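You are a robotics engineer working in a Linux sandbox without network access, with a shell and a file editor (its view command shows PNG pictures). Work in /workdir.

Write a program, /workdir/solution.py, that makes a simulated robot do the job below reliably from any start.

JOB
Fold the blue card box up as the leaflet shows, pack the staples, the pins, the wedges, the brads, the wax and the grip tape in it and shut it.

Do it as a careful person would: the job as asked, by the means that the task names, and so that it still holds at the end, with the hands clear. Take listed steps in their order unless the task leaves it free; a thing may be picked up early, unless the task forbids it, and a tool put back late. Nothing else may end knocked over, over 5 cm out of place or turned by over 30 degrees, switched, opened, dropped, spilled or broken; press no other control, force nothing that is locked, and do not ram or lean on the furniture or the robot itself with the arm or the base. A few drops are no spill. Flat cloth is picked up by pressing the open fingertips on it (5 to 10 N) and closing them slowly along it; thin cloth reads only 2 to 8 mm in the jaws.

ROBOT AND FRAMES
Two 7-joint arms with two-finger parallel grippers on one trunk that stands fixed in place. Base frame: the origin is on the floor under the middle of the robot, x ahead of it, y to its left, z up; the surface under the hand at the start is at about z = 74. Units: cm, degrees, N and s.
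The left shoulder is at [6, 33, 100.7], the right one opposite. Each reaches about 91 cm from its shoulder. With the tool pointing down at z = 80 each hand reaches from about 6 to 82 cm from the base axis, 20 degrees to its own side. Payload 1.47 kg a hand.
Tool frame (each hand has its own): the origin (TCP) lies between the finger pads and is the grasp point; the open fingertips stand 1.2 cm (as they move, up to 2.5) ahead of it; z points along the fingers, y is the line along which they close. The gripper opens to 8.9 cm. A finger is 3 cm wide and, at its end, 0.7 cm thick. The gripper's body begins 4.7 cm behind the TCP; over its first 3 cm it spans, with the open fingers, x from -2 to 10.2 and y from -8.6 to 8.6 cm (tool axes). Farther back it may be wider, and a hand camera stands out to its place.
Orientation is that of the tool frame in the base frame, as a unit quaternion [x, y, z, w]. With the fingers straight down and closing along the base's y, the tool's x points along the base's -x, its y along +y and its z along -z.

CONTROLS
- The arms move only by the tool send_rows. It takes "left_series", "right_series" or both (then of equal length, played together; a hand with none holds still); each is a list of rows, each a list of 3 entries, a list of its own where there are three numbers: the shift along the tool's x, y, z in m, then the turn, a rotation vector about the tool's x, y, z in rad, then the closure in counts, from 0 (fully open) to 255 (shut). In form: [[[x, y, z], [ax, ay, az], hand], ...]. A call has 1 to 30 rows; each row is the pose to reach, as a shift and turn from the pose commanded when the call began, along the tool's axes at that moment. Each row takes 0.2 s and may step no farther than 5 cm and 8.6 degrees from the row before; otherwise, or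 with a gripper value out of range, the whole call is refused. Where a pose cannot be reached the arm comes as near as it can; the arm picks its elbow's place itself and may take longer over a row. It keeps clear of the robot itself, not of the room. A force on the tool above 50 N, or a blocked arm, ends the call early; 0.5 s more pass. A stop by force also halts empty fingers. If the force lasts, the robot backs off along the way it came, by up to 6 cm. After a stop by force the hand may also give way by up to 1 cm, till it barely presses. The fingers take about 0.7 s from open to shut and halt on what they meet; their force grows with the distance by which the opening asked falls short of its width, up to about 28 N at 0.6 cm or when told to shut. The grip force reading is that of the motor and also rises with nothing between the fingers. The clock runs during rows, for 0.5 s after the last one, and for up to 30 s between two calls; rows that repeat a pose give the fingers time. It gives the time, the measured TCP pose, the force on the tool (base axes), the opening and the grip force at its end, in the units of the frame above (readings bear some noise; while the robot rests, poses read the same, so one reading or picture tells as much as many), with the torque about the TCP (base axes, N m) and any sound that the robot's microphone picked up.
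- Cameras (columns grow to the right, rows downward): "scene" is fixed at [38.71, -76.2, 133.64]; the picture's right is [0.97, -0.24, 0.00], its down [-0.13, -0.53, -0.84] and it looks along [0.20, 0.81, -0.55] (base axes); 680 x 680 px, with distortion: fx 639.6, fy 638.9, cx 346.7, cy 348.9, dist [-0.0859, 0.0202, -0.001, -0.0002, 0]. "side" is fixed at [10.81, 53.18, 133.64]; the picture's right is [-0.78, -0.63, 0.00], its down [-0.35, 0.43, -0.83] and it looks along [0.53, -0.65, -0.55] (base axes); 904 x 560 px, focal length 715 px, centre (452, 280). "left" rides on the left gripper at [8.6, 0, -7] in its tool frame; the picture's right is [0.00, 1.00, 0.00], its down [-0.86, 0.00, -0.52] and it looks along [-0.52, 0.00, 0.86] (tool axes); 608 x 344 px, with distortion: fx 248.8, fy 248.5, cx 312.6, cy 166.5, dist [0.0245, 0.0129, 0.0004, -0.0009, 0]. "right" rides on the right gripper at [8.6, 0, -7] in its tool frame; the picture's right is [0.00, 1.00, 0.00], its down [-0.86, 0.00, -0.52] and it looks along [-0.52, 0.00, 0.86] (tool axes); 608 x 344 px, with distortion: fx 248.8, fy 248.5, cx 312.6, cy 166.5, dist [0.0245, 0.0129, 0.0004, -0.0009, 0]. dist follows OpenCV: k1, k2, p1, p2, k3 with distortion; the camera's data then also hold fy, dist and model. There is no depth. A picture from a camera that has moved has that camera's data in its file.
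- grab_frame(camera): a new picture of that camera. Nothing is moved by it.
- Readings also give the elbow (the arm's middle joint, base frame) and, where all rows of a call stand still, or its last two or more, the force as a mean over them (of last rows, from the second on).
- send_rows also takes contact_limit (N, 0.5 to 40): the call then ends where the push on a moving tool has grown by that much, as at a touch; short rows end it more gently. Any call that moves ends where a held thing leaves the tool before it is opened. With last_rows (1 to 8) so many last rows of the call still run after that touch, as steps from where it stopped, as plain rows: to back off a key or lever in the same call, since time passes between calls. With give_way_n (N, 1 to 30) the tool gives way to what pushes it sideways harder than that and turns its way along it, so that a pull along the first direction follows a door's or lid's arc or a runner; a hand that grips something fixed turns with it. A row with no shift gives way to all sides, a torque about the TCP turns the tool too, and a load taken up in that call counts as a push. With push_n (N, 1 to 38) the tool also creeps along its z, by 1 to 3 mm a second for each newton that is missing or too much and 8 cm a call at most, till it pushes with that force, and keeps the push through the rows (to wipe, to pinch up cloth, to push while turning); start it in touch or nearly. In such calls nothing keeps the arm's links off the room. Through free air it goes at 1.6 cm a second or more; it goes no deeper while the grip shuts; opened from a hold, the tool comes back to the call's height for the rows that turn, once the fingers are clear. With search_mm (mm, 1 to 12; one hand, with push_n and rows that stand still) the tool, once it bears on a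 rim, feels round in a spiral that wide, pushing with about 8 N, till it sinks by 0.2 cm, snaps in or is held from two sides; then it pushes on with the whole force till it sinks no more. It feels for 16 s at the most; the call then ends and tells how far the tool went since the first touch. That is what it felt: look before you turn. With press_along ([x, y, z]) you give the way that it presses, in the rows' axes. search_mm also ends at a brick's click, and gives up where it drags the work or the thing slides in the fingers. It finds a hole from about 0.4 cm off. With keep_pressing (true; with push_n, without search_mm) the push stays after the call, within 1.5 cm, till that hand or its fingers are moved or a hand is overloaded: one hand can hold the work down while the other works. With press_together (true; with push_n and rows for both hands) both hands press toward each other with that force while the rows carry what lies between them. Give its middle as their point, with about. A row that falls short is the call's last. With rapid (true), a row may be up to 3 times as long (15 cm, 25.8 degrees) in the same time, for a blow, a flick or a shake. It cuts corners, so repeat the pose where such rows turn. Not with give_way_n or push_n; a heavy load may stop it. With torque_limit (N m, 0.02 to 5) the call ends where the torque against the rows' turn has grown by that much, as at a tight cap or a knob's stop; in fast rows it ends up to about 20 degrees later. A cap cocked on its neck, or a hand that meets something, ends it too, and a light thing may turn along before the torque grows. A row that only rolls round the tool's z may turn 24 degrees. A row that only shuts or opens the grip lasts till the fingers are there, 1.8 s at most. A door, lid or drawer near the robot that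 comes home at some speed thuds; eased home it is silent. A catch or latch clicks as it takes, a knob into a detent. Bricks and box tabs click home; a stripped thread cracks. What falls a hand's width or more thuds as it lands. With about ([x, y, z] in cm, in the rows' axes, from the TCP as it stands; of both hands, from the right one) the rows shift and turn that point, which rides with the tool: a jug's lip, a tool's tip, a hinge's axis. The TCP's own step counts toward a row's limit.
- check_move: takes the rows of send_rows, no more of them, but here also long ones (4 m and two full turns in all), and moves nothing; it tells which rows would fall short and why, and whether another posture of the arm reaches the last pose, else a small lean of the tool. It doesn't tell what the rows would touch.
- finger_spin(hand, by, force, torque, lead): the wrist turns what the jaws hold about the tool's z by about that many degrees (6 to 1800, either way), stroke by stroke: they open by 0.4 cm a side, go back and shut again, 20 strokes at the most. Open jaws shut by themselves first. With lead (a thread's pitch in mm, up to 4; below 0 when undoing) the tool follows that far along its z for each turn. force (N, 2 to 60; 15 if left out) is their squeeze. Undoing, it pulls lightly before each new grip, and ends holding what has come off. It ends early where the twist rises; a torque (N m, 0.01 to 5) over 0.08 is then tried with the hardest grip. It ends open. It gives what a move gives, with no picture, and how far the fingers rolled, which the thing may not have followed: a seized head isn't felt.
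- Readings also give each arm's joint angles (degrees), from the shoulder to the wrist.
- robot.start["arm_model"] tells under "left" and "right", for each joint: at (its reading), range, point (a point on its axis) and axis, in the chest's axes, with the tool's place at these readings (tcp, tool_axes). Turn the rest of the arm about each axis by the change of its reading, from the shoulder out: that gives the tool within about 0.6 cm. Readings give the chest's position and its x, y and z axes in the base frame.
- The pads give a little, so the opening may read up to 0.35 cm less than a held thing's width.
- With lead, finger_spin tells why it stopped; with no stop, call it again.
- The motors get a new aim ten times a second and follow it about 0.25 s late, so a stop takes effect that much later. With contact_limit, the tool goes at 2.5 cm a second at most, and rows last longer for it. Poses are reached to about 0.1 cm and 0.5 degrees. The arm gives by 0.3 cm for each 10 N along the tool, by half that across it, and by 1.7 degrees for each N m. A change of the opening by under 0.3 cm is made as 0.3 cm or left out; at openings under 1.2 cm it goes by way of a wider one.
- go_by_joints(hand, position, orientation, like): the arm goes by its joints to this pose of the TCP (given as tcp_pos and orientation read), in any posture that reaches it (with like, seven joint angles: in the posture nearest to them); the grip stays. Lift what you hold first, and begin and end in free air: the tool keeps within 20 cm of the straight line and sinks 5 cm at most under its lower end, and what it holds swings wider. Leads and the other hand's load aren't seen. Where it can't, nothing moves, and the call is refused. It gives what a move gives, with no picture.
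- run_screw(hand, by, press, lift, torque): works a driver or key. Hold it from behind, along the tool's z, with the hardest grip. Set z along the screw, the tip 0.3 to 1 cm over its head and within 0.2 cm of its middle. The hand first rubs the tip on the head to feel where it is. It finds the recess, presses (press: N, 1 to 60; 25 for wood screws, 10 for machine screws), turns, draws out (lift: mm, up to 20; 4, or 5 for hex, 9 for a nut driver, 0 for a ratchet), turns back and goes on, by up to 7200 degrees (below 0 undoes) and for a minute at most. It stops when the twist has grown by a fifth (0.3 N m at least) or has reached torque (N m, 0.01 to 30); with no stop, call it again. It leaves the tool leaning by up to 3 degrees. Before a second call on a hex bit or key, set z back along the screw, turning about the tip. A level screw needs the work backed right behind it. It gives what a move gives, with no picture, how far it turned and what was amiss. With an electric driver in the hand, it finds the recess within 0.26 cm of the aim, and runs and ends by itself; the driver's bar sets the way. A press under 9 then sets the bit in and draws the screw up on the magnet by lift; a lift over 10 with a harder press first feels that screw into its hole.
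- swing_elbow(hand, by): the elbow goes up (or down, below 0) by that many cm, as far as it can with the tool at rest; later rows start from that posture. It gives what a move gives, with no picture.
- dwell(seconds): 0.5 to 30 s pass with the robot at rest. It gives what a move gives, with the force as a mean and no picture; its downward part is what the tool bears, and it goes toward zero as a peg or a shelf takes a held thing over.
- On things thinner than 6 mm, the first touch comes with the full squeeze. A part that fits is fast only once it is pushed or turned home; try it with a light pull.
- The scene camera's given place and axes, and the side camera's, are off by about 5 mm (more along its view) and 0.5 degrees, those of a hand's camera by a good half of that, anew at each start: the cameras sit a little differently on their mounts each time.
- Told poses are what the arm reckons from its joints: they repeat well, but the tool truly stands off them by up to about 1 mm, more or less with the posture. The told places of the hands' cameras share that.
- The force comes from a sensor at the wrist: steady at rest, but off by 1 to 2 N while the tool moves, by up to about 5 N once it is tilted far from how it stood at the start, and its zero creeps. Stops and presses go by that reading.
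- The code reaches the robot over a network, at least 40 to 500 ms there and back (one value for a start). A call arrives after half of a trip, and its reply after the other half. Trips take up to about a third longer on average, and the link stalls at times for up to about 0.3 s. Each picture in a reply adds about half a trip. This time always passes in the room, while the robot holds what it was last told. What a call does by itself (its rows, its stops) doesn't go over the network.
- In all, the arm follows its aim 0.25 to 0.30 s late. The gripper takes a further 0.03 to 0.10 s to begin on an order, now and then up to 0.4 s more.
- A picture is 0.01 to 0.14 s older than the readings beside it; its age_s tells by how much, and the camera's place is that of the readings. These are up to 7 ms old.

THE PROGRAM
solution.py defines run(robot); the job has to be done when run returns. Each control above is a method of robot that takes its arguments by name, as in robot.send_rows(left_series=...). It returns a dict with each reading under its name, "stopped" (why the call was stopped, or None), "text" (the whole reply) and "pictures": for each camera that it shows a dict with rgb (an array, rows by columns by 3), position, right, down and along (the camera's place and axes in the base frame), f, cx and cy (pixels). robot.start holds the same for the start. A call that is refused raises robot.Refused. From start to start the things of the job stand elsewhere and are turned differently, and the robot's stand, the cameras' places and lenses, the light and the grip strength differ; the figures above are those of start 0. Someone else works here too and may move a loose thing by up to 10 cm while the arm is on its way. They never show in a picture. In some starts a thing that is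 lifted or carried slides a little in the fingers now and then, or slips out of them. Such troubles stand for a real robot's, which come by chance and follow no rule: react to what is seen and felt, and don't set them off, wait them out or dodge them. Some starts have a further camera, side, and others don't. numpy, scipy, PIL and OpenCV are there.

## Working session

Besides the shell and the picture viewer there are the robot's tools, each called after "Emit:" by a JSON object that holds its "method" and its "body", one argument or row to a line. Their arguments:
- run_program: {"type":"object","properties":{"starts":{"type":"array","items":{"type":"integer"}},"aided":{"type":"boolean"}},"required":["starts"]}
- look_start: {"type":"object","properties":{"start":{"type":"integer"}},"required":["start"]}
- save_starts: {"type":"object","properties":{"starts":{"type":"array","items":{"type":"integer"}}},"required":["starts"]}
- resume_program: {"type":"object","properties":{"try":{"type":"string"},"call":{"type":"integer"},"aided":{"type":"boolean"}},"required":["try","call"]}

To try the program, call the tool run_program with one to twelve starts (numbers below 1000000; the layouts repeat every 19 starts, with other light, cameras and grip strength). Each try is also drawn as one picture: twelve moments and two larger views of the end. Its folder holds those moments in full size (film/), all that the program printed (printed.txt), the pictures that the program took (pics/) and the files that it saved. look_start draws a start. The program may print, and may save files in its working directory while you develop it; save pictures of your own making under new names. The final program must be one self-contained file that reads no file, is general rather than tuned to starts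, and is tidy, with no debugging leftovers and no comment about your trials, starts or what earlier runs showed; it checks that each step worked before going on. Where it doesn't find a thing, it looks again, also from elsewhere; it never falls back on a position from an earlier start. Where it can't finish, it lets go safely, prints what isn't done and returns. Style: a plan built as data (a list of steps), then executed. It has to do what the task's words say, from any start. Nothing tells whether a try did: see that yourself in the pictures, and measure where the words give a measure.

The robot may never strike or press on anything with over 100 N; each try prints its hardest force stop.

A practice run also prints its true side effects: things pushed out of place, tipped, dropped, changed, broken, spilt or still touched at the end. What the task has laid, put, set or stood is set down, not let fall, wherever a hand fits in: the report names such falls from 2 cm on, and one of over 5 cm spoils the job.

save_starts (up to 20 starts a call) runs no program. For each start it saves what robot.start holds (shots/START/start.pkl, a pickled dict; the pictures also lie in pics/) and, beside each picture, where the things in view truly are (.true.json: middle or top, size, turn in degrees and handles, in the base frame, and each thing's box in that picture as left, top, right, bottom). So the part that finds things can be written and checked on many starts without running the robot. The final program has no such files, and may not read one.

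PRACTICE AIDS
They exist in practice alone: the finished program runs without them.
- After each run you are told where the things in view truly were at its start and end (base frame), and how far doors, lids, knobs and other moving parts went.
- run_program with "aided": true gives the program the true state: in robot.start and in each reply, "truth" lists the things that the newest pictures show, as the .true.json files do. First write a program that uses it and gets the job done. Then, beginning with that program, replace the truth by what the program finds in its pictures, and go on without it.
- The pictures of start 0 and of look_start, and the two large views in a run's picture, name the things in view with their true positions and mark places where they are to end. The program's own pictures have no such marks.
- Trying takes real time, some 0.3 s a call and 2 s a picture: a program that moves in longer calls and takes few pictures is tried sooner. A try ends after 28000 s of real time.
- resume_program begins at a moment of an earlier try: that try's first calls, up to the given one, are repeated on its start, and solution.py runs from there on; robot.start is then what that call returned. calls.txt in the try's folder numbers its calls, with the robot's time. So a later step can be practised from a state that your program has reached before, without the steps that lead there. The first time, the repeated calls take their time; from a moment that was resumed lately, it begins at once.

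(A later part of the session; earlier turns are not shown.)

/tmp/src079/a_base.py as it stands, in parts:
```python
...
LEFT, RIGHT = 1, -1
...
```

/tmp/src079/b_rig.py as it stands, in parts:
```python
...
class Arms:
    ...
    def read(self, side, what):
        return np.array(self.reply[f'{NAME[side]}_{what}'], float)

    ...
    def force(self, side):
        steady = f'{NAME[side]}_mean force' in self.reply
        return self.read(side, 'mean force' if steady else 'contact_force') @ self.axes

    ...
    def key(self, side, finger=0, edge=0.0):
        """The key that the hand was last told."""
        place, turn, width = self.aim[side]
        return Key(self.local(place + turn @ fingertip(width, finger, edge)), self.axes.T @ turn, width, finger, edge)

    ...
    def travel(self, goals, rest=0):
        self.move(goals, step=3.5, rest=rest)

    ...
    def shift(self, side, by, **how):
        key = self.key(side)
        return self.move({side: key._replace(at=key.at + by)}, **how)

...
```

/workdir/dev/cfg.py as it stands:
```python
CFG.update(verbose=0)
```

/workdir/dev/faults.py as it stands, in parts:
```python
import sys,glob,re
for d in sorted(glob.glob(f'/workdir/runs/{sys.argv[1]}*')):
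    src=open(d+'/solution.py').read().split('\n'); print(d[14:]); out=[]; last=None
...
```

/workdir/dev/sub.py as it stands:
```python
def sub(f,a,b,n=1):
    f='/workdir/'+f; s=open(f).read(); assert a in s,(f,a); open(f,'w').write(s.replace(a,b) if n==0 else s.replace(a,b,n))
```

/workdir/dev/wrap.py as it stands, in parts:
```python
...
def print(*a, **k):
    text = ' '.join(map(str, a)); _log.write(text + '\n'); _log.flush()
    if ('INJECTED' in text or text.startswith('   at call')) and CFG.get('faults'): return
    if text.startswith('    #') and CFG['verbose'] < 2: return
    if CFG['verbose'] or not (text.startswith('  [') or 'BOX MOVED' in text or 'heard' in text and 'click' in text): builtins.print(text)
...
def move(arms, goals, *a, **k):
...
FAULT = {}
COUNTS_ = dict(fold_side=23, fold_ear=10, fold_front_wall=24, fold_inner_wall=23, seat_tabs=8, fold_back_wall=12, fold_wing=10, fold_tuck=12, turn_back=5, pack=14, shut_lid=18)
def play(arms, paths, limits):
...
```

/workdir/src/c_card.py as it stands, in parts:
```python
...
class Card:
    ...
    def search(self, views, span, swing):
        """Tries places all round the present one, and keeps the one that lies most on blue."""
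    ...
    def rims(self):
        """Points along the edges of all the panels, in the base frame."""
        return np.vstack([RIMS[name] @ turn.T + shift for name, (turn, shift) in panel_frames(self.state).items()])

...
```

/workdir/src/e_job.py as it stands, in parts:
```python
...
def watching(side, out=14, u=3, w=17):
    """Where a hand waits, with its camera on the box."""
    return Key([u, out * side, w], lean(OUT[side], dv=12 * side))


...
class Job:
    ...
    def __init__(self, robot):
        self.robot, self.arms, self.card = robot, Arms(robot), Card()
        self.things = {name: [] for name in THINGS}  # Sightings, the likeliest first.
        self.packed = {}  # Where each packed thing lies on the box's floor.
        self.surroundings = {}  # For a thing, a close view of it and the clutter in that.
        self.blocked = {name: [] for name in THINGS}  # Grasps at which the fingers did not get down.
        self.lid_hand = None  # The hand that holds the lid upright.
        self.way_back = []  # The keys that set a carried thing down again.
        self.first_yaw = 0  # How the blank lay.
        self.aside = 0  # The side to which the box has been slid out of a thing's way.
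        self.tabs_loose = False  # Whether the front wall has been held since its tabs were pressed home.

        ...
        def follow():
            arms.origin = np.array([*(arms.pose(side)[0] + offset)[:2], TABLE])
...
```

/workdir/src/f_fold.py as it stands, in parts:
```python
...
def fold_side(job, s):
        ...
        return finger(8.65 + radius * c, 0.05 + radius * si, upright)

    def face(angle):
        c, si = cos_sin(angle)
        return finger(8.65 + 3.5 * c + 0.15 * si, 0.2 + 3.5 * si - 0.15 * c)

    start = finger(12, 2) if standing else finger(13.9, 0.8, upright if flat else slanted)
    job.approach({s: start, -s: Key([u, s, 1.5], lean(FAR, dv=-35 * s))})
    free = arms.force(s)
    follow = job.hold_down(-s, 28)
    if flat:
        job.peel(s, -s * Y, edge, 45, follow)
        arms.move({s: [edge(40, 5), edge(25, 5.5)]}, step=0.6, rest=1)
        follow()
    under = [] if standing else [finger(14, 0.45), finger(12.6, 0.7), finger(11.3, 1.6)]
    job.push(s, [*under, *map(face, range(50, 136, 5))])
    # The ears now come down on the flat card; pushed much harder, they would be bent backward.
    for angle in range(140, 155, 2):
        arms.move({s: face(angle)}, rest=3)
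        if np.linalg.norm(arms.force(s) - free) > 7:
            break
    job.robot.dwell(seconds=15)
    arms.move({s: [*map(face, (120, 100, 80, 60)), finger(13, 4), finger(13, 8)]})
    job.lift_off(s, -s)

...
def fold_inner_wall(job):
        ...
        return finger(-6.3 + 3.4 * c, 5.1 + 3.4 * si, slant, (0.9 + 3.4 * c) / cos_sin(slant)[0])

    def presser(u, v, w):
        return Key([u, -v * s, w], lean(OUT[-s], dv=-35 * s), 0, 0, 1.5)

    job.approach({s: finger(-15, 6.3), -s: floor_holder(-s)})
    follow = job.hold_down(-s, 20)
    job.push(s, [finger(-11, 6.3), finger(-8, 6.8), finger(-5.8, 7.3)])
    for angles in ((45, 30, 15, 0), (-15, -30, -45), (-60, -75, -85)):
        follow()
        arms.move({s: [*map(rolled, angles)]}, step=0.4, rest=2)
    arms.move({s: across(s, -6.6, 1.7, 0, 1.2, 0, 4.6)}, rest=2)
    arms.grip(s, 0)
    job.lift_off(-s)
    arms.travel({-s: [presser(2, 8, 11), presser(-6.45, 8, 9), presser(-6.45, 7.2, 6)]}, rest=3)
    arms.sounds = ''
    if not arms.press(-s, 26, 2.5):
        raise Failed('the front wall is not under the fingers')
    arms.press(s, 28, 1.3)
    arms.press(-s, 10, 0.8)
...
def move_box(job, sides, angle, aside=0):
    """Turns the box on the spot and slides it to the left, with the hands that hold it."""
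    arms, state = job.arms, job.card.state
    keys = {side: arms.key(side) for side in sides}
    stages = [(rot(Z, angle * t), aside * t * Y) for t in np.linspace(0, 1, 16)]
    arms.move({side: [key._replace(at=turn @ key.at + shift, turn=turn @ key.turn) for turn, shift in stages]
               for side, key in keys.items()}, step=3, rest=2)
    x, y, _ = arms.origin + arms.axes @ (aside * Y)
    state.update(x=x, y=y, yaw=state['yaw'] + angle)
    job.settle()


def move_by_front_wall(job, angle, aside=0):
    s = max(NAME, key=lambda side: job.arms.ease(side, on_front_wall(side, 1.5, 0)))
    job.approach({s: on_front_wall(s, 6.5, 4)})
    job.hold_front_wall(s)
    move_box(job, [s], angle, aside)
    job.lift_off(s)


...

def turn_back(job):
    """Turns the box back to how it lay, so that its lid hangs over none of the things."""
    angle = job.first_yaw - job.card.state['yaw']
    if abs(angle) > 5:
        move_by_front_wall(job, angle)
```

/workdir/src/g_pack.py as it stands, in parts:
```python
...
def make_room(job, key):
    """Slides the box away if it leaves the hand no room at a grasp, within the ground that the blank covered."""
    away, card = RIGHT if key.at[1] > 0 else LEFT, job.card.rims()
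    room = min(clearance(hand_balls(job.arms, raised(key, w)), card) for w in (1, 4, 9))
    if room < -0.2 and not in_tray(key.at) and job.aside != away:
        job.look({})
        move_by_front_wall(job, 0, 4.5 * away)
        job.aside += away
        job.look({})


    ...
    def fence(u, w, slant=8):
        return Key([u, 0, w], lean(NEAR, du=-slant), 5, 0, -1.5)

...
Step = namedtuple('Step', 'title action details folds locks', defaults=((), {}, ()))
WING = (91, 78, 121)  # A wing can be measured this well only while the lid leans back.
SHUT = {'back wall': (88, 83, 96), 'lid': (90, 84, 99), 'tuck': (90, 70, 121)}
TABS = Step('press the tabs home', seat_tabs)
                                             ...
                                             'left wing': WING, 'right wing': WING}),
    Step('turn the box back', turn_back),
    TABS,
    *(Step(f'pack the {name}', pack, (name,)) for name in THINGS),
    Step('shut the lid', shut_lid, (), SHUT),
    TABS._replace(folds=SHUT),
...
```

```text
truly, at the start (base frame, cm): blue card box middle [40.5, -7.7, 74.1], turned -67.0 degrees; staples middle [43.8, 12.5, 74.9], turned 149.0 degrees; blue card box inside top [40.6, -7.6, 74.3], turned -67.0 degrees; pins middle [30.2, -37.8, 74.9], turned -112.0 degrees; wedges middle [54.2, 16.8, 74.9], turned -71.0 degrees; brads middle [59.8, -25.0, 74.9], turned 114.0 degrees; wax middle [41.3, -29.6, 74.9], turned -53.0 degrees; grip tape middle [32.5, 16.5, 74.9], turned -76.0 degrees; blue card box left lid wing middle [53.6, 8.7, 74.1], turned to 0.0 degrees (shut 90.0, open 0.0); blue card box left back ear middle [44.7, 6.1, 74.1], turned to 0.0 degrees (shut 90.0, open 0.0); blue card box right front ear middle [36.0, -21.5, 74.1], turned to -0.0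 degrees (shut 90.0, open 0.0); blue card box right side middle [44.7, -17.9, 74.1], turned to 0.0 degrees (shut 90.0, open 0.0); blue card box lid middle [57.2, -0.7, 74.1], turned to -0.0 degrees (shut 90.0, open 0.0); blue card box back wall middle [49.1, -4.1, 74.1], turned to -0.0 degrees (shut 90.0, open 0.0); blue card box lid flap middle [64.9, 2.5, 74.1], turned to 0.0 degrees (shut 90.0, open 0.0); blue card box front wall middle [31.9, -11.3, 74.1], turned to -0.0 degrees (shut 90.0, open 0.0)
truly, at the end (base frame, cm): blue card box middle [40.9, -8.3, 74.1], turned -67.0 degrees; staples middle [41.7, -2.4, 75.2], turned -157.0 degrees; blue card box inside top [41.1, -8.2, 74.3], turned -67.0 degrees; pins middle [45.8, -12.2, 75.2], turned -158.0 degrees; wedges middle [36.7, -4.2, 75.2], turned -158.0 degrees; brads middle [40.9, -14.3, 75.2], turned 23.0 degrees; wax middle [44.1, -7.1, 75.2], turned -37.0 degrees; grip tape middle [38.6, -9.4, 75.2], turned -16.0 degrees; blue card box left lid wing middle [38.1, -0.6, 77.1], turned to 89.3 degrees (shut 90.0, open 0.0); blue card box right lid wing middle [44.4, -15.7, 77.1], turned to 89.9 degrees (shut 90.0, open 0.0); blue card box left side middle [37.6, -0.3, 76.6], turned to 89.3 degrees (shut 90.0, open 0.0); blue card box right side middle [44.2, -16.3, 76.6], turned to 89.3 degrees (shut 90.0, open 0.0); blue card box left back ear middle [44.7, -0.3, 76.6], turned to 89.4 degrees (shut 90.0, open 0.0); blue card box right back ear middle [49.3, -11.3, 76.6], turned to 89.4 degrees (shut 90.0, open 0.0); blue card box lid middle [41.5, -8.1, 78.9], turned to 92.6 degrees (shut 90.0, open 0.0); blue card box right front ear middle [37.0, -16.2, 76.6], turned to 89.6 degrees (shut 90.0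, open 0.0)
truly, parts that move: blue card box left lid wing turns from 90 (shut) to 0 (open) degrees: 0 at the start, 0 to 159.8 on the way, 89.3 at the end; blue card box left back ear turns from 90 (shut) to 0 (open) degrees: 0 at the start, -7.7 to 158 on the way, 89.4 at the end; blue card box right front ear turns from 90 (shut) to 0 (open) degrees: -0 at the start, -8.3 to 152.2 on the way, 89.6 at the end; blue card box right side turns from 90 (shut) to 0 (open) degrees: 0 at the start, 0 to 138.5 on the way, 89.3 at the end; blue card box lid turns from 90 (shut) to 0 (open) degrees: -0 at the start, -0.3 to 92.6 on the way, 92.6 at the end; blue card box back wall turns from 90 (shut) to 0 (open) degrees: -0 at the start, -0.3 to 90.5 on the way, 90.2 at the end; blue card box lid flap turns from 90 (shut) to 0 (open) degrees: 0 at the start, -1.7 to 104.5 on the way, 85.7 at the end; blue card box front wall turns from 90 (shut) to 0 (open) degrees: -0 at the start, -0.2 to 92.4 on the way, 89.5 at the end
   brads moved in calls 445..446 by [ 8.7 -4.4  0. ]
The box is folded, packed and shut.
end: bw=90 lid=93 tuck=86 wt=84
calls 581 sim 1271 real 1221
```

```bash
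cd /workdir; grep -v "^    #" runs/080_start95/log.txt | cut -c1-230 | sed -n '12,75p'
```

```text
  [251 t=525 v9] press the tabs home: q=0.98 err(0.0,-0.1,0) at(53,-10,8) wt=90/83 iw=90/96
  [271 t=565 v10] left back ear in: q=0.97 err(0.0,-0.0,0) at(53,-10,8) wt=90/82 iw=90/98 lbe=88/87
  [291 t=606 v11] right back ear in: q=0.98 err(-0.0,0.0,-0) at(53,-10,9) wt=90/80 iw=90/99 lbe=88/87 rbe=89/88
   BOX MOVED [299] t=620.3 [-0.5  0.   2.1  0. ]
   BOX MOVED [301] t=627.6 [ 0.4  0.  -1.9  0. ]
  [311 t=648 v12] back wall up: q=0.92 err(-0.1,0.1,0) at(53,-10,9) wt=90/78 iw=90/101 bw=84/84 lid=6/6 lbe=88/89 rbe=89
  [332 t=699 v13] left wing in: q=0.96 err(-0.0,-0.2,-0) at(52,-10,9) bw=79/81 lid=10/8 lbe=88/89 lw=99/90 rbe=88/89
  [349 t=740 v14] right wing in: q=0.87 err(-0.2,0.1,-0) at(52,-10,9) bw=79/81 lid=11/8 lbe=88/89 lw=96/90 rbe=88/89 rw=119/90
  [367 t=777 v15] tuck in: q=0.95 err(0.0,-0.0,-0) at(53,-10,9) bw=41 tuck=56 lbe=88/87 lw=92/90 rbe=90/88 rw=93/90
  [371 t=780 v16] turn the box back: q=0.95 err(0.0,0.0,-0) at(53,-10,9) bw=41 tuck=56 lbe=88/87 lw=92/90 rbe=90/88 rw=93/90
  [390 t=814 v17] press the tabs home: q=0.96 err(-0.0,0.0,0) at(53,-10,8) bw=39 tuck=56 lbe=88/87 lw=92/90 rbe=90/88 rw=92/90
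  [staples packed at [3.13 4.99] truly [3.03 5.07 1.2 ] ]
  [416 t=857 v18] pack the staples: q=0.96 err(-0.0,0.0,0) at(53,-10,8) bw=39 tuck=55 lbe=88/87 lw=92/90 rbe=90/88 rw=93/90
  [pins packed at [ 3.13 -5.03] truly [ 3.1  -5.14  1.2 ] ]
  [442 t=898 v19] pack the pins: q=0.95 err(-0.0,0.0,0) at(53,-10,8) bw=39 tuck=55 lbe=88/87 lw=92/90 rbe=90/88 rw=93/90
   at call 454, step from 442, v19: pack:1361>set_down:1638>set_down:1324>move:1588>move:199>play:1626>play:228>check_load:241
Trouble in "pack the wedges": it has slipped out of the fingers
  [459 t=931 v20] pack the wedges: q=0.94 err(-0.0,0.0,0) at(53,-10,8) bw=39 tuck=55 lbe=88/87 lw=92/90 rbe=90/88 rw=93/90
  [463 t=934 v21] pack the wedges: q=0.94 err(-0.0,0.0,0) at(53,-10,8) bw=39 tuck=55 lbe=88/87 lw=92/90 rbe=90/88 rw=93/90
   BOX MOVED [471] t=949.7 [ 0.7 -4.4  0.   1. ]
  [477 t=956 v22] pack the wedges: q=0.96 err(-0.0,0.0,-0) at(54,-14,9) bw=39 tuck=55 lbe=88/87 lw=92/90 rbe=88/88 rw=94/90
  [wedges packed at [-2.38  4.98] truly [-2.45  5.11  1.2 ] ]
  [503 t=997 v23] pack the wedges: q=0.97 err(0.0,0.0,-0) at(54,-14,9) bw=39 tuck=55 lbe=88/87 lw=91/90 rbe=89/88 rw=93/90
  [brads packed at [-2.46 -5.12] truly [-2.51 -5.19  1.2 ] ]
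  [529 t=1040 v24] pack the brads: q=0.96 err(-0.0,0.0,-0) at(54,-14,9) bw=39 tuck=56 lbe=88/87 lw=92/90 rbe=88/88 rw=93/90
   at call 541, step from 529, v24: pack:1361>set_down:1638>set_down:1324>move:1588>move:199>play:1626>play:228>check_load:241
Trouble in "pack the wax": it has slipped out of the fingers
  [546 t=1070 v25] pack the wax: q=0.97 err(0.0,0.0,-0) at(54,-14,9) bw=39 tuck=55 lbe=88/87 lw=92/90 rbe=89/88 rw=93/90
  [566 t=1106 v26] press the tabs home: q=0.96 err(-0.0,-0.0,-0) at(54,-14,9) bw=38 tuck=55 lbe=88/87 lw=92/90 rbe=88/88 rw=94/90
  [wax packed at [ 3.09 -0.11] truly [2.95 0.05 1.2 ] ]
  [592 t=1149 v27] pack the wax: q=0.97 err(-0.0,-0.0,0) at(54,-14,9) bw=38 tuck=55 lbe=88/87 lw=92/90 rbe=88/88 rw=93/90
  [grip tape packed at [-2.56 -0.09] truly [-2.54 -0.07  1.2 ] ]
  [618 t=1200 v28] pack the grip tape: q=0.95 err(0.0,-0.0,-0) at(54,-14,9) bw=38 tuck=55 lbe=88/87 lw=91/90 rbe=88/88 rw=93/90
  [649 t=1290 v29] shut the lid: q=0.95 err(-0.0,-0.1,-0) at(54,-15,9) bw=88 lid=99/92 lbe=88/90 lw=91/90 rbe=88/90 rw=92/90
   at call 649, step from 618, v29: check:699
Trouble in "shut the lid": the lid is at 99 degrees
  [653 t=1293 v30] shut the lid: q=0.96 err(0.0,-0.1,-0) at(54,-15,9) bw=88 lid=92/92 lbe=88/90 lw=91/90 rbe=88/90 rw=93/90
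   reach[671] left hand out of reach, approached as far as the arm can row 2 (row 2: the arm would meet the other arm; short by 1.2 cm and 0.0 degrees) [63.7, 28.8, -7.2, 95.7, -5.0, 52.3, -110.7] [1.8, 26.8, 20.3, 109.6, -12.6, 4
   at call 671, step from 618, v30: shut_lid:1406>travel:202>move:1588>move:199>play:1626>play:234
Trouble in "shut the lid": left hand out of reach, approached as far as the arm can
   reach[672] left hand out of reach, approached as far as the arm can row 1 (row 1: the arm would meet the other arm; short by 1.4 cm and 0.0 degrees) [63.7, 28.9, -7.2, 95.7, -5.0, 52.3, -110.7] [1.8, 26.8, 20.3, 109.6, -12.7, 4
Trouble in letting go: left hand out of reach, approached as far as the arm can
  [679 t=1356 v31] shut the lid: q=0.96 err(0.0,-0.1,-0) at(54,-15,9) bw=87 lid=93/93 lbe=88/89 lw=91/90 rbe=88/89 rw=94/90
   reach[697] left hand out of reach, approached as far as the arm can row 2 (row 2: the arm would meet the other arm; short by 1.2 cm and 0.0 degrees) [64.0, 28.9, -7.6, 95.7, -4.8, 52.3, -110.9] [1.7, 26.8, 20.2, 109.6, -12.2, 4
   at call 697, step from 618, v31: shut_lid:1406>travel:202>move:1588>move:199>play:1626>play:234
Trouble in "shut the lid": left hand out of reach, approached as far as the arm can
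   reach[698] left hand out of reach, approached as far as the arm can row 1 (row 1: the arm would meet the other arm; short by 1.4 cm and 0.0 degrees) [64.0, 29.0, -7.6, 95.6, -4.8, 52.3, -110.9] [1.7, 26.7, 20.2, 109.6, -12.2, 4
Trouble in letting go: left hand out of reach, approached as far as the arm can
  [705 t=1418 v32] shut the lid: q=0.96 err(-0.0,-0.1,-0) at(54,-15,9) bw=87 lid=94/93 lbe=88/89 lw=90/90 rbe=88/89 rw=94/90
   reach[723] left hand out of reach, approached as far as the arm can row 2 (row 2: the arm would meet the other arm; short by 1.3 cm and 0.0 degrees) [65.0, 29.3, -8.8, 95.4, -3.9, 52.3, -111.6] [1.8, 26.9, 20.1, 109.3, -12.3, 4
   at call 723, step from 618, v32: shut_lid:1406>travel:202>move:1588>move:199>play:1626>play:234
Trouble in "shut the lid": left hand out of reach, approached as far as the arm can
   reach[724] left hand out of reach, approached as far as the arm can row 1 (row 1: the arm would meet the other arm; short by 1.4 cm and 0.0 degrees) [64.9, 29.3, -8.8, 95.4, -3.9, 52.3, -111.6] [1.8, 26.9, 20.1, 109.2, -12.3, 4
Trouble in letting go: left hand out of reach, approached as far as the arm can
  [731 t=1480 v33] shut the lid: q=0.95 err(0.0,-0.2,-0) at(54,-15,9) bw=87 lid=101/93 lbe=88/89 lw=89/90 rbe=88/89 rw=93/90
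   reach[749] left hand out of reach, approached as far as the arm can row 2 (row 2: the arm would meet the other arm; short by 1.3 cm and 0.0 degrees) [64.7, 29.6, -8.7, 94.8, -3.7, 52.9, -111.9] [1.9, 26.9, 20.0, 109.3, -12.5, 4
   at call 749, step from 618, v33: shut_lid:1406>travel:202>move:1588>move:199>play:1626>play:234
Trouble in "shut the lid": left hand out of reach, approached as far as the arm can
   reach[750] left hand out of reach, approached as far as the arm can row 1 (row 1: the arm would meet the other arm; short by 1.4 cm and 0.0 degrees) [64.7, 29.6, -8.6, 94.8, -3.7, 52.9, -111.9] [1.9, 26.9, 20.0, 109.3, -12.5, 4
Trouble in letting go: left hand out of reach, approached as far as the arm can
  [757 t=1542 v34] shut the lid: q=0.96 err(-0.0,-0.1,0) at(54,-15,9) bw=87 lid=94/94 lbe=88/89 lw=89/90 rbe=88/89 rw=94/90
Not done: shut the lid; press the tabs home
end: bw=87 lid=94 tuck=86 wt=83
calls 757 sim 1542 real 1471
```

```bash
cd /workdir; sed -n '1406p' solution.py; grep "^    #6[2-7][0-9] " runs/080_start95/log.txt | cut -c1-170 | awk 'NR<=4 || (NR>=14 && NR<=22) || NR>=34' | head -24
```

```text
    arms.travel({-s: [fence(-12, 12), watching(-s, 19, -6)]})
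    #621 shut_lid:1392 l [24.56 14.97 10.05] d[-0.04 -0.03 -0.04] F[ 1. -1. -0.] w0.00 g23 r [-10.81  -0.01   3.26] d[-0.01 -0.01  0.01] F[-1.  1. -1.] w5.00 g0
    #625 shut_lid:1394 l [24.61  4.01 10.14] d[0.01 0.01 0.05] F[ 0. -1.  0.] w0.00 g23 r [-10.8    0.     3.26] d[-0.    0.    0.01] F[-1.  1. -1.] w5.00 g0
    #626 shut_lid:1395 l [24.56  4.   10.1 ] d[-0.03 -0.    0.01] F[ 0. -1. -0.] w0.00 g22 r [-8.38  0.03  3.21] d[ 0.02  0.03 -0.04] F[-1.  1. -0.] w5.00 g0
    #627 shut_lid:1396 l [ 8.53  3.99 16.5 ] d[-0.02 -0.01  0.  ] F[ 1. -1. -1.] w0.00 g23 r [-8.4   0.02  3.2 ] d[-0.    0.02 -0.05] F[-1.  1. -0.] w5.00 g0
    #638 shut_lid:1407 l [-3.98  0.03  5.92] d[0.02 0.03 0.02] F[ 0. -1. -0.] w0.00 g23 r [ -6.02 -19.01  17.03] d[-0.02 -0.01  0.03] F[-1.  0. -0.] w0.00 g23
    #639 shut_lid:1408 l [-4.02  0.05  4.95] d[-0.02  0.05 -0.05] F[ 0. -1.  0.] w0.00 g23 r [ -6.02 -19.01  17.03] d[-0.02 -0.01  0.03] F[-1.  0. -0.] w0.00 g23
    #641 lift_off:769 l [-4.03  0.04 12.02] d[-0.03  0.04  0.02] F[ 0. -1. -0.] w0.00 g23 r [ -6.02 -19.01  17.03] d[-0.02 -0.01  0.03] F[-1.  0.  0.] w0.00 g23
    #642 look:671 l [ 2.97 14.03 17.02] d[-0.03  0.03  0.02] F[ 0. -1. -0.] w0.00 g22 r [  2.97 -13.98  16.96] d[-0.03  0.02 -0.04] F[-1.  0.  0.] w0.00 g23
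    #643 look:675 l [ 2.97 14.02 17.01] d[-0.03  0.02  0.01] F[ 0. -1. -0.] w0.00 g23 r [-13.58  -9.58  37.99] d[-0.02  0.   -0.01] F[-1.  0.  0.] w0.00 g23
    #646 look:678 l [ 2.99 14.01 17.03] d[-0.01  0.01  0.03] F[ 0. -1. -0.] w0.00 g23 r [  3.01 -14.03  17.  ] d[ 0.01 -0.03 -0.  ] F[-1.  0. -0.] w0.00 g22
    #650 look:671 l [ 3.05 14.   17.  ] d[ 0.05 -0.   -0.  ] F[ 0. -1. -0.] w0.00 g22 r [  3.04 -14.06  17.  ] d[ 0.04 -0.06 -0.  ] F[-1.  0.  0.] w0.00 g23
    #656 shut_lid:1392 l [-10.82  -0.02   3.23] d[-0.02 -0.02 -0.02] F[ 0. -1. -1.] w5.00 g0 r [ 13.85 -15.05  16.48] d[-0.02 -0.05 -0.02] F[-3.  2.  1.] w0.00 g23
    #660 shut_lid:1394 l [-10.82  -0.02   3.24] d[-0.02 -0.02 -0.01] F[ 0. -1. -0.] w5.00 g0 r [13.88 -3.95 16.49] d[ 0.01  0.05 -0.01] F[-2.  2.  1.] w0.00 g22
    #674 draw_out:798 l [-14.21   0.05  18.95] d[ 0.09 -0.01 -0.05] F[ 0. -1. -0.] w5.00 g0 r [ 3.42 -0.02 19.  ] d[ 0.02 -0.02  0.  ] F[-1. -0. -1.] w0.00 g22
    #676 look:671 l [ 2.99 13.99 16.9 ] d[-0.01 -0.01 -0.1 ] F[ 0. -1. -0.] w0.00 g22 r [  3.   -14.    17.02] d[-0.   -0.    0.02] F[-1.  0.  0.] w0.00 g22
```

```bash
cd /workdir; python3 - <<'EOF'
import glob,re
for d in sorted(glob.glob('runs/080_*'))+sorted(glob.glob('runs/077_*')):
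    L=open(d+'/log.txt').read().split('\n')
    look=[l for l in L if 'front wall up' in l][0]
    i=L.index(look); out=[]
    for l in L[i:]:
        if 'inner wall in' in l: break
        m=re.match(r'    #\d+ (fold_inner_wall|push):(\d+) l (.*) r (.*)',l)
        if m: out.append((m[1],m[3],m[4]))
    k=[j for j,o in enumerate(out) if o[0]=='push'][0]
    h=1 if float(re.search(r'w([\d.]+) g',out[k][1])[1])>3 else 2
    F=[re.search(r'F\[(.*?)\]',o[h])[1].replace('.','').split() for o in out[k:k+4]]
    print(d[5:],'LR'[h-1],re.search(r'at\(.*',look)[0],'|',' '.join(f'{f[0]},{f[2]}' for f in F), 'STOP' if any('passed its limit' in l and 'inner' in l for l in L) else '')
EOF
```

```text
080_start100 L at(48,-11,11) fw=45 wt=11 iw=14/26 ls=83/82 lfe=87/86 rs=78/82 rfe=89/85 | -2,0 -1,5 -2,33 5,3 
080_start101 L at(43,-1,20) fw=39 wt=13 iw=18/26 ls=81/82 lfe=89/86 rs=82/81 rfe=87/85 | -3,-0 -3,3 -2,40 STOP
080_start102 L at(42,-9,-5) fw=39 wt=12 iw=20 ls=81/82 lfe=86/86 rs=82/82 rfe=88/86 | -1,0 -1,3 2,5 8,5 
080_start103 R at(42,4,-13) fw=40 wt=11 iw=20 ls=81/82 lfe=88/87 rs=80/83 rfe=88/86 | -1,1 -2,4 4,4 8,1 
080_start110 L at(41,-8,22) fw=40 wt=11 iw=18/24 ls=80/82 lfe=89/87 rs=80/82 rfe=88/86 | -1,1 -1,5 6,43 6,1 
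080_start93 L at(44,0,1) fw=40 wt=12 iw=18 ls=80/81 lfe=87/85 rs=79/81 rfe=88/86 | -1,0 -1,4 -4,41 STOP
080_start94 R at(36,6,9) fw=40 wt=13 iw=18 ls=80/81 lfe=88/85 rs=80/81 rfe=88/86 | -2,1 -2,4 STOP
080_start95 L at(53,-10,8) fw=39 wt=12 iw=20 ls=80/82 lfe=87/86 rs=83/81 rfe=88/86 | -1,1 -1,4 2,10 9,8 
080_start96 R at(50,5,1) fw=39 wt=18 iw=14 ls=81/82 lfe=87/85 rs=81/82 rfe=88/86 | -2,1 -2,4 -2,30 7,3 
080_start97 R at(51,-1,-3) fw=39 wt=13 iw=18/28 ls=79/81 lfe=87/86 rs=81/82 rfe=87/85 | -1,1 -1,5 -4,38 9,1 
080_start98 L at(47,-11,-33) fw=38 wt=12 iw=19/26 ls=82/82 lfe=89/88 rs=81/82 rfe=91/90 | -2,1 -2,4 -10,30 3,4 
080_start99 L at(42,3,15) fw=40 wt=11 iw=18 ls=81/81 lfe=87/86 rs=79/82 rfe=88/86 | -1,0 -2,4 -2,40 6,0 
077_start74 L at(45,-0,2) fw=41 wt=10 iw=18/26 ls=80/82 lfe=89/87 rs=93/82 rfe=87/86 | -1,1 -1,5 -3,38 5,2 
077_start75 L at(37,6,10) fw=41 wt=9 iw=14 ls=81/81 lfe=86/86 rs=79/82 rfe=87/86 | -1,0 -1,4 -0,13 8,6 
077_start83 L at(42,-9,-5) fw=41 wt=11 iw=19 ls=80/82 lfe=87/86 rs=81/82 rfe=90/86 | -2,-0 -2,3 -5,34 4,2 
077_start84 R at(42,4,-14) fw=40 wt=17 iw=12 ls=82/82 lfe=86/87 rs=79/82 rfe=90/87 | 0,-0 -1,3 3,3 6,2 
077_start85 L at(42,4,10) fw=41 wt=18 iw=12/26 ls=82/82 lfe=92/85 rs=79/80 rfe=87/84 | -1,0 -1,6 -1,43 STOP
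077_start86 L at(49,9,21) fw=40 wt=12 iw=17/28 ls=81/82 lfe=88/87 rs=79/82 rfe=88/86 | -1,0 -1,4 0,38 8,0 
077_start87 L at(43,2,32) fw=41 wt=10 iw=18 ls=81/81 lfe=86/86 rs=78/81 rfe=89/86 | -2,-0 -1,3 5,40 5,-0 
077_start88 L at(50,-10,-1) fw=40 wt=12 iw=19 ls=82/82 lfe=88/86 rs=80/82 rfe=88/87 | -1,2 -1,5 -3,31 6,0 
077_start89 L at(54,-9,1) fw=41 wt=12 iw=16/31 ls=81/82 lfe=88/86 rs=79/82 rfe=88/86 | -2,1 -2,4 -3,23 9,3 
077_start90 L at(51,-1,26) fw=39 wt=12 iw=18/25 ls=80/82 lfe=88/85 rs=81/82 rfe=86/85 | -1,-0 -1,4 2,14 7,11 
077_start91 L at(41,-8,22) fw=42 wt=17 iw=10 ls=80/82 lfe=94/87 rs=80/81 rfe=88/86 | -1,-0 -2,3 -0,39 3,2 
077_start92 R at(49,-6,-13) fw=40 wt=11 iw=17 ls=81/82 lfe=88/86 rs=80/82 rfe=88/86 | -2,3 -3,6 0,8 6,4 
```

```bash
cd /workdir; grep -A1 "fold_inner_wall\|push" runs/078_start85/log.txt | grep -v "^--" | sed -E 's/ d\[[^]]*\]//g; s/ r \[.*//; s/box \[.*//' | cut -c1-150 | paste - - | sed -E 's/ +/ /g' | head -32
```

```text
 #178 push:745 l [-7.77 4.6 5.46] F[-1. 0. 0.] w5.39 g0	 t1 fw=87 wt=8 iw=31 lfe=89 rs=80 
 #182 fold_inner_wall:972 l [-5.29 4.59 5.39] F[-2. 1. 2.] w4.76 g0	 t2 fw=92 wt=15 iw=50 ls=81 lfe=100 rs=80 
 #186 fold_inner_wall:972 l [-5.11 4.55 4.89] F[-2. 0. 4.] w4.79 g0	 t3 fw=93 wt=19 iw=60 ls=81 lfe=107 rs=80 
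 #190 fold_inner_wall:972 l [-4.96 4.55 4.43] F[-1. 1. 6.] w4.83 g2	 t4 fw=93 wt=21 iw=71 ls=81 lfe=107 rs=80 
 #194 fold_inner_wall:972 l [-4.75 4.55 4.25] F[ 0. 3. 13.] w4.97 g5	 t5 fw=92 wt=20 iw=74 ls=81 lfe=106 rs=81 
 #198 fold_inner_wall:972 l [-4.72 4.54 4.2 ] F[ 2. 7. 21.] w4.72 g9	 t6 fw=92 wt=18 iw=80 ls=82 lfe=104 rs=81 
 #202 fold_inner_wall:972 l [-4.79 4.54 4.04] F[-1. 10. 30.] w4.55 g12	 t7 fw=92 wt=17 iw=86 ls=83 lfe=103 rs=83 
 #207 fold_inner_wall:972 l [-5.48 4.66 2.21] F[3. 1. 3.] w3.39 g2	 t8 fw=90 wt=20 iw=118 ls=85 lfe=90 rs=85 
 #211 fold_inner_wall:972 l [-5.58 4.62 2.04] F[6. 3. 5.] w2.76 g4	 t9 fw=90 wt=25 iw=121 ls=86 lfe=90 rs=86 
 #215 fold_inner_wall:972 l [-5.98 4.58 1.73] F[7. 1. 1.] w1.93 g3	 t10 fw=90 wt=37 iw=124 ls=87 lfe=90 rs=87 
 #219 fold_inner_wall:972 l [-6.32 4.59 1.6 ] F[ 8. -1. -0.] w1.36 g6	 t11 fw=90 wt=50 iw=123 ls=87 lfe=90 rs=87 
 #226 fold_inner_wall:973 l [-6.4 4.6 1.72] F[ 5. -1. -0.] w1.33 g3	 t12 fw=90 wt=51 iw=121 ls=88 lfe=90 rs=88 
 #230 fold_inner_wall:974 l [-6.59 4.66 1.54] F[ 3. -1. -0.] w0.91 g28	 t13 fw=91 wt=58 iw=121 ls=88 lfe=90 rs=88 
 #235 fold_inner_wall:976 l [-6.63 4.62 1.57] F[ 0. 0. -0.] w0.91 g28	 t14 fw=90 wt=59 iw=120 ls=88 lfe=90 rs=88 rfe=90 
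 #239 fold_inner_wall:978 l [-6.65 4.66 1.52] F[ 0. 1. -0.] w0.91 g28	 t15 fw=90 wt=59 iw=120 ls=88 rs=88 rfe=90 
 #243 fold_inner_wall:978 l [-6.65 4.66 1.51] F[ 1. 2. -0.] w0.91 g28	 t16 fw=90 wt=60 iw=120 ls=88 rs=88 rfe=90 
 #247 fold_inner_wall:980 l [-6.63 4.64 1.48] F[-6. 10. 22.] w0.91 g28	 t17 fw=90 wt=62 iw=117 ls=88 rs=88 rfe=90 
 #251 fold_inner_wall:980 l [-6.58 4.64 1.42] F[-7. 12. 27.] w0.91 g28	 t18 fw=90 wt=67 iw=113 ls=88 rs=88 rfe=90 
 #255 fold_inner_wall:981 l [-6.57 4.61 1.28] F[-4. 11. 23.] w0.91 g28	 t19 fw=90 wt=80 iw=101 ls=89 rs=89 rfe=90 
 #259 fold_inner_wall:981 l [-6.55 4.6 1.26] F[-3. 11. 23.] w0.91 g28	 t20 fw=90 wt=81 iw=100 ls=89 rs=89 rfe=90 
 #263 fold_inner_wall:987 l [-6.62 4.59 1.27] F[-0. -1. 2.] w0.91 g28	 t21 fw=90 wt=81 iw=99 ls=89 rs=89 rfe=90 
 #267 fold_inner_wall:988 l [-6.63 4.62 1.23] F[-0. 0. -0.] w3.92 g0	 t22 fw=90 wt=80 iw=99 ls=89 rs=89 rfe=90 
 #271 fold_inner_wall:989 l [-6.63 4.61 1.23] F[-0. -0. -0.] w3.92 g0	 t23 fw=90 wt=80 iw=99 ls=89 rs=89 rfe=90 
```

```bash
cd /workdir; cat > /tmp/e4.py <<'EOF'
exec(open('/workdir/dev/sub.py').read())
sub('src/g_pack.py', "'lid': (90, 84, 99)", "'lid': (90, 84, 121)")
sub('src/g_pack.py', "arms.travel({-s: [fence(-12, 12), watching(-s, 19, -6)]})", "arms.travel({-s: [fence(-12, 11)._replace(at=[-12, -7 * s, 11]), watching(-s, 19, -6)]})")
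sub('src/f_fold.py', '''def turn_back(job):
    """Turns the box back to how it lay, so that its lid hangs over none of the things."""
    angle = job.first_yaw - job.card.state['yaw']
    if abs(angle) > 5:
        move_by_front_wall(job, angle)
''', '''def put_back(job):
    """Puts the box back as the blank lay, where its lid hangs over none of the things."""
    angle = job.first_yaw - job.card.state['yaw']
    if abs(angle) > 5 or job.aside:
        move_by_front_wall(job, angle, -job.aside)
''')
sub('src/f_fold.py', '''    state.update(x=x, y=y, yaw=state['yaw'] + angle)
''', '''    state.update(x=x, y=y, yaw=state['yaw'] + angle)
    job.aside += aside
''')
sub('src/e_job.py', "# The side to which the box has been slid out of a thing's way.", "# How far the box has been slid to the left, out of a thing's way.")
sub('src/g_pack.py', '''    away, card = RIGHT if key.at[1] > 0 else LEFT, job.card.rims()
''', '''    away, card = math.copysign(4.5, -key.at[1]), job.card.rims()
''')
sub('src/g_pack.py', '''        move_by_front_wall(job, 0, 4.5 * away)
        job.aside += away
''', '''        move_by_front_wall(job, 0, away)
''')
sub('src/g_pack.py', '''    Step('turn the box back', turn_back),
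''', '''    Step('turn the box back', put_back),
''')
sub('src/g_pack.py', '''    Step('shut the lid', shut_lid''', '''    Step('slide the box back', put_back),
    Step('shut the lid', shut_lid''')
sub('src/f_fold.py', '''    for angles in ((45, 30, 15, 0), (-15, -30, -45), (-60, -75, -85)):
        follow()
        arms.move({s: [*map(rolled, angles)]}, step=0.4, rest=2)
''', '''    free = arms.force(s)
    for angles in ((45, 30, 15, 0), *zip(range(-10, -56, -5)), (-60, -75, -85)):
        follow()
        arms.move({s: [*map(rolled, angles)]}, step=0.4, rest=2)
        # The inner wall may come to bear on the ears, which give way only slowly.
        for _ in range(6):
            if (arms.force(s) - free)[2] > 18:
                arms.shift(s, 0, rest=10)
''')
EOF
python3 /tmp/e4.py; sed -i 's/turn_back=5/put_back=5/' dev/wrap.py; dev/b "verbose=0, resume=('080_start94',166), stop=7"
```

```text
(no output)
```

Emit:
{"method": "resume_program", "body": {
  "try": "080_start94",
  "call": 166,
  "aided": true
}}

```text
start 94: the program ran to its end; ended at 432 s after 44 calls; force stops 0; side effects: none; picture: runs/081_start94/film.png
truly, at the start (base frame, cm): blue card box middle [35.9, 5.8, 74.1], turned -81.0 degrees; staples middle [65.2, 27.6, 74.9], turned -96.0 degrees; blue card box inside top [36.1, 5.9, 74.3], turned -81.0 degrees; pins middle [24.7, -12.1, 74.9], turned 166.0 degrees; wedges middle [45.4, 32.0, 74.9], turned 92.0 degrees; brads middle [38.1, -12.4, 74.9], turned 160.0 degrees; wax middle [51.5, -9.4, 74.9], turned -179.0 degrees; grip tape middle [25.8, 34.4, 74.9], turned 151.0 degrees; blue card box right back ear middle [46.8, -3.5, 74.1], turned to 0.0 degrees (shut 90.0, open 0.0); blue card box right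 side middle [37.7, -5.1, 74.1], turned to 0.0 degrees (shut 90.0, open 0.0); blue card box right lid wing middle [55.7, -1.0, 74.1], turned to 0.0 degrees (shut 90.0, open 0.0); stop collar middle [45.5, -28.0, 74.6], turned -90.0 degrees; leather grip middle [37.5, -28.0, 74.9], turned -90.0 degrees; blue card box right front ear middle [28.3, -6.6, 74.1], turned to -0.0 degrees (shut 90.0, open 0.0); cap nut middle [54.0, -27.5, 75.0], turned -90.0 degrees; blue card box back wall middle [45.1, 7.4, 74.1], turned to -0.0 degrees (shut 90.0, open 0.0)
truly, at the end (base frame, cm): blue card box middle [36.5, 6.0, 74.2], turned -80.0 degrees; staples middle [65.2, 27.6, 74.9], turned -96.0 degrees; blue card box inside top [36.7, 6.1, 74.3], turned -80.0 degrees; pins middle [24.7, -12.1, 74.9], turned 166.0 degrees; wedges middle [45.4, 32.0, 74.9], turned 92.0 degrees; brads middle [38.1, -12.4, 74.9], turned 160.0 degrees; wax middle [51.5, -9.4, 74.9], turned -179.0 degrees; grip tape middle [25.8, 34.4, 74.9], turned 151.0 degrees; blue card box left side middle [35.1, 14.6, 76.6], turned to 89.0 degrees (shut 90.0, open 0.0); blue card box right side middle [37.9, -2.5, 76.6], turned to 89.0 degrees (shut 90.0, open 0.0); blue card box left back ear middle [44.2, 16.2, 76.5], turned to -0.6 degrees (shut 90.0, open 0.0); blue card box right back ear middle [47.1, -1.0, 76.5], turned to -0.7 degrees (shut 90.0, open 0.0); blue card box right front ear middle [31.0, -0.7, 76.6], turned to 89.6 degrees (shut 90.0, open 0.0); blue card box left front ear middle [29.0, 10.6, 76.6], turned to 89.6 degrees (shut 90.0, open 0.0); blue card box wall top middle [30.0, 5.0, 79.0], turned to 81.9 degrees (shut 90.0, open 0.0); blue card box inner wall middle [30.4, 5.0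, 76.7], turned to 97.2 degrees (shut 90.0, open 0.0)
truly, parts that move: blue card box right back ear turns from 90 (shut) to 0 (open) degrees: 0 at the start, -6 to 0.1 on the way, -0.7 at the end; blue card box right side turns from 90 (shut) to 0 (open) degrees: 0 at the start, 0 to 137.4 on the way, 89 at the end; blue card box right lid wing turns from 90 (shut) to 0 (open) degrees: 0 at the start, 0 to 0.1 on the way, 0.1 at the end; blue card box right front ear turns from 90 (shut) to 0 (open) degrees: -0 at the start, -6 to 152.6 on the way, 89.6 at the end; blue card box back wall turns from 90 (shut) to 0 (open) degrees: -0 at the start, -0.4 to 2.5 on the way, -0.4 at the end; blue card box left back ear turns from 90 (shut) to 0 (open) degrees: 0 at the start, -8.4 to 0.1 on the way, -0.6 at the end; blue card box left side turns from 90 (shut) to 0 (open) degrees: 0 at the start, 0 to 138.6 on the way, 89 at the end; blue card box left lid wing turns from 90 (shut) to 0 (open) degrees: 0 at the start, 0 to 0.1 on the way, 0.1 at the end
end: bw=-0 wt=82
calls 210 sim 431 real 91
```

```bash
cd /workdir; cat > dev/f.py <<'EOF'
import sys,re,glob
# usage: f.py RUN hand(l/r) function-regex
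d=sorted(glob.glob(f'/workdir/runs/{sys.argv[1]}*'))[0]; out=[]
for l in open(d+'/log.txt'):
    m=re.match(r'    #(\d+) (\w+):(\d+) l (.*) r (.*)',l)
    if m and re.fullmatch(sys.argv[3],m[2]):
        h=m[4] if sys.argv[2]=='l' else m[5]
        p=re.match(r'\[(.*?)\]',h)[1].split(); F=re.search(r'F\[(.*?)\]',h)[1].replace('.','').split()
        out.append(f'{m[1]}:w{float(p[2]):.1f}({",".join(F)})')
print(' '.join(out))
EOF
python3 dev/f.py 081 r "fold_inner_wall|push"
```

```text
176:w5.4(-2,-1,1) 177:w4.3(-1,-1,5) 178:w4.3(-0,-2,12) 179:w4.2(1,-3,16) 180:w4.1(-0,-5,20) 181:w4.0(-0,-4,17) 182:w3.9(-1,-5,19) 185:w2.8(0,-2,3) 186:w2.6(0,-1,3) 187:w2.5(1,-1,4) 188:w2.4(1,-1,6) 189:w2.3(3,-1,6) 190:w2.1(3,-1,6) 191:w2.1(4,-1,6) 192:w1.7(7,1,1) 193:w1.7(6,1,0) 194:w1.6(3,0,1) 196:w1.6(-0,0,1) 197:w1.6(1,-1,0) 198:w1.6(1,-3,1) 199:w1.5(1,-4,1) 200:w1.4(-7,-13,28) 201:w1.3(-6,-12,25) 202:w1.3(-0,-2,4) 203:w1.2(0,-0,0) 204:w1.2(-0,-1,-0)
```

```bash
cd /workdir; dev/b "verbose=0, resume=('080_start101',170), stop=7"
```

```text
(no output)
```

Emit:
{"method": "resume_program", "body": {
  "try": "080_start101",
  "call": 170,
  "aided": true
}}

```text
start 101: the program ran to its end; ended at 446 s after 44 calls; force stops 0; side effects: none; picture: runs/082_start101/film.png
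truly, at the start (base frame, cm): blue card box middle [42.4, -0.8, 74.1], turned -70.0 degrees; staples middle [42.2, 22.5, 74.9], turned 44.0 degrees; blue card box inside top [42.6, -0.8, 74.3], turned -70.0 degrees; pins middle [44.0, -20.5, 74.9], turned -71.0 degrees; wedges middle [32.8, 20.6, 74.9], turned -101.0 degrees; brads middle [63.9, -19.0, 74.9], turned 161.0 degrees; wax middle [37.8, -27.2, 74.9], turned -179.0 degrees; grip tape middle [49.1, 26.2, 74.9], turned -9.0 degrees; blue card box left back ear middle [47.3, 12.7, 74.1], turned to 0.0 degrees (shut 90.0, open 0.0); blue card box left side middle [38.6, 9.5, 74.1], turned to 0.0 degrees (shut 90.0, open 0.0); blue card box left lid wing middle [56.2, 14.9, 74.1], turned to 0.0 degrees (shut 90.0, open 0.0); blue card box right side middle [46.3, -11.2, 74.1], turned to 0.0 degrees (shut 90.0, open 0.0); blue card box right front ear middle [37.4, -14.5, 74.1], turned to -0.0 degrees (shut 90.0, open 0.0); blue card box back wall middle [51.2, 2.4, 74.1], turned to -0.0 degrees (shut 90.0, open 0.0); blue card box left front ear middle [29.7, 6.2, 74.1], turned to -0.0 degrees (shut 90.0, open 0.0); blue card box right back ear middle [55.0, -8.0, 74.1], turned to 0.0 degrees (shut 90.0, open 0.0)
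truly, at the end (base frame, cm): blue card box middle [43.2, -0.5, 74.2], turned -70.0 degrees; staples middle [42.2, 22.5, 74.9], turned 44.0 degrees; blue card box inside top [43.3, -0.5, 74.3], turned -70.0 degrees; pins middle [44.0, -20.5, 74.9], turned -71.0 degrees; wedges middle [32.8, 20.6, 74.9], turned -101.0 degrees; brads middle [63.9, -19.0, 74.9], turned 161.0 degrees; wax middle [37.8, -27.2, 74.9], turned -179.0 degrees; grip tape middle [49.1, 26.2, 74.9], turned -9.0 degrees; blue card box left side middle [40.2, 7.7, 76.6], turned to 89.0 degrees (shut 90.0, open 0.0); blue card box right side middle [46.1, -8.7, 76.6], turned to 89.0 degrees (shut 90.0, open 0.0); blue card box left back ear middle [49.0, 10.8, 76.5], turned to -0.6 degrees (shut 90.0, open 0.0); blue card box right back ear middle [54.8, -5.6, 76.5], turned to -0.8 degrees (shut 90.0, open 0.0); blue card box left front ear middle [35.0, 2.7, 76.6], turned to 89.6 degrees (shut 90.0, open 0.0); blue card box right front ear middle [38.9, -8.2, 76.6], turned to 89.6 degrees (shut 90.0, open 0.0); blue card box wall top middle [37.0, -2.8, 79.0], turned to 82.2 degrees (shut 90.0, open 0.0); blue card box inner wall middle [37.3, -2.6, 76.7], turned to 96.8 degrees (shut 90.0, open 0.0)
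truly, parts that move: blue card box left back ear turns from 90 (shut) to 0 (open) degrees: 0 at the start, -8.3 to 0.1 on the way, -0.6 at the end; blue card box left side turns from 90 (shut) to 0 (open) degrees: 0 at the start, 0 to 138.5 on the way, 89 at the end; blue card box left lid wing turns from 90 (shut) to 0 (open) degrees: 0 at the start, 0 to 0.1 on the way, 0.1 at the end; blue card box right side turns from 90 (shut) to 0 (open) degrees: 0 at the start, 0 to 137.9 on the way, 89 at the end; blue card box right front ear turns from 90 (shut) to 0 (open) degrees: -0 at the start, -7 to 152.6 on the way, 89.6 at the end; blue card box back wall turns from 90 (shut) to 0 (open) degrees: -0 at the start, -0.6 to 2.5 on the way, -0.6 at the end; blue card box left front ear turns from 90 (shut) to 0 (open) degrees: -0 at the start, -8.3 to 154.3 on the way, 89.6 at the end; blue card box right back ear turns from 90 (shut) to 0 (open) degrees: 0 at the start, -7 to 0.1 on the way, -0.8 at the end
end: bw=-1 wt=82
calls 214 sim 445 real 101
```

```bash
cd /workdir; python3 dev/f.py 082 l "fold_inner_wall|push"; grep -h "Trouble\|stop\[" runs/080_start95/log.txt | head -3;  grep -n "force\b" runs/080_start95/calls.txt | head -3; head -c 600 runs/080_start95/calls.txt
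```

```text
181:w5.4(-3,-1,-0) 182:w4.4(-3,-1,3) 183:w4.1(-2,2,9) 184:w4.1(-2,4,13) 185:w4.1(-2,6,18) 186:w3.9(-2,5,16) 187:w3.8(-1,6,18) 188:w3.6(-1,4,15) 189:w2.9(-1,-1,3) 190:w2.7(-0,-1,3) 191:w2.5(0,-0,4) 192:w2.5(2,-0,5) 193:w2.3(3,-1,4) 194:w2.2(4,-1,4) 195:w1.9(6,-2,0) 196:w1.8(5,-2,-1) 197:w1.7(2,-3,-0) 199:w1.7(-0,0,2) 200:w1.7(0,0,2) 201:w1.7(1,0,1) 202:w1.6(-2,10,24) 203:w1.5(-3,10,26) 204:w1.5(-2,9,25) 205:w1.4(-1,8,23) 206:w1.4(-0,-1,3) 207:w1.4(-0,-0,-1) 208:w1.4(-0,-0,-1)
Trouble in "fold the left side up": stopped in row 3 (right hand): the force on the tool passed its limit at 50 N (the readings are from after the stop); the commanded pose is now the measured one
Trouble in "pack the wedges": it has slipped out of the fingers
Trouble in "pack the wax": it has slipped out of the fingers
1 4.3 s go_by_joints
2 8.4 s go_by_joints
3 10.6 s send_rows
4 10.8 s grab_frame
5 11.1 s grab_frame
6 11.4 s grab_frame
7 14.8 s send_rows
8 15.0 s grab_frame
9 15.3 s grab_frame
10 15.6 s grab_frame
11 19.6 s send_rows
12 19.8 s grab_frame
13 20.1 s grab_frame
14 20.4 s grab_frame
15 25.0 s send_rows
16 25.2 s grab_frame
17 25.5 s grab_frame
18 25.8 s grab_frame
19 28.9 s go_by_joints
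20 31.7 s go_by_joints
21 38.3 s send_rows
22 38.5 s grab_frame
23 38.8 s grab_frame
24 39.2 s grab_frame
25 41.5 s send_rows
26 43.7 s send_rows
27 45.2 s send_rows
28 46.7 s send_rows
29 48.3 s send_rows
30 4
```

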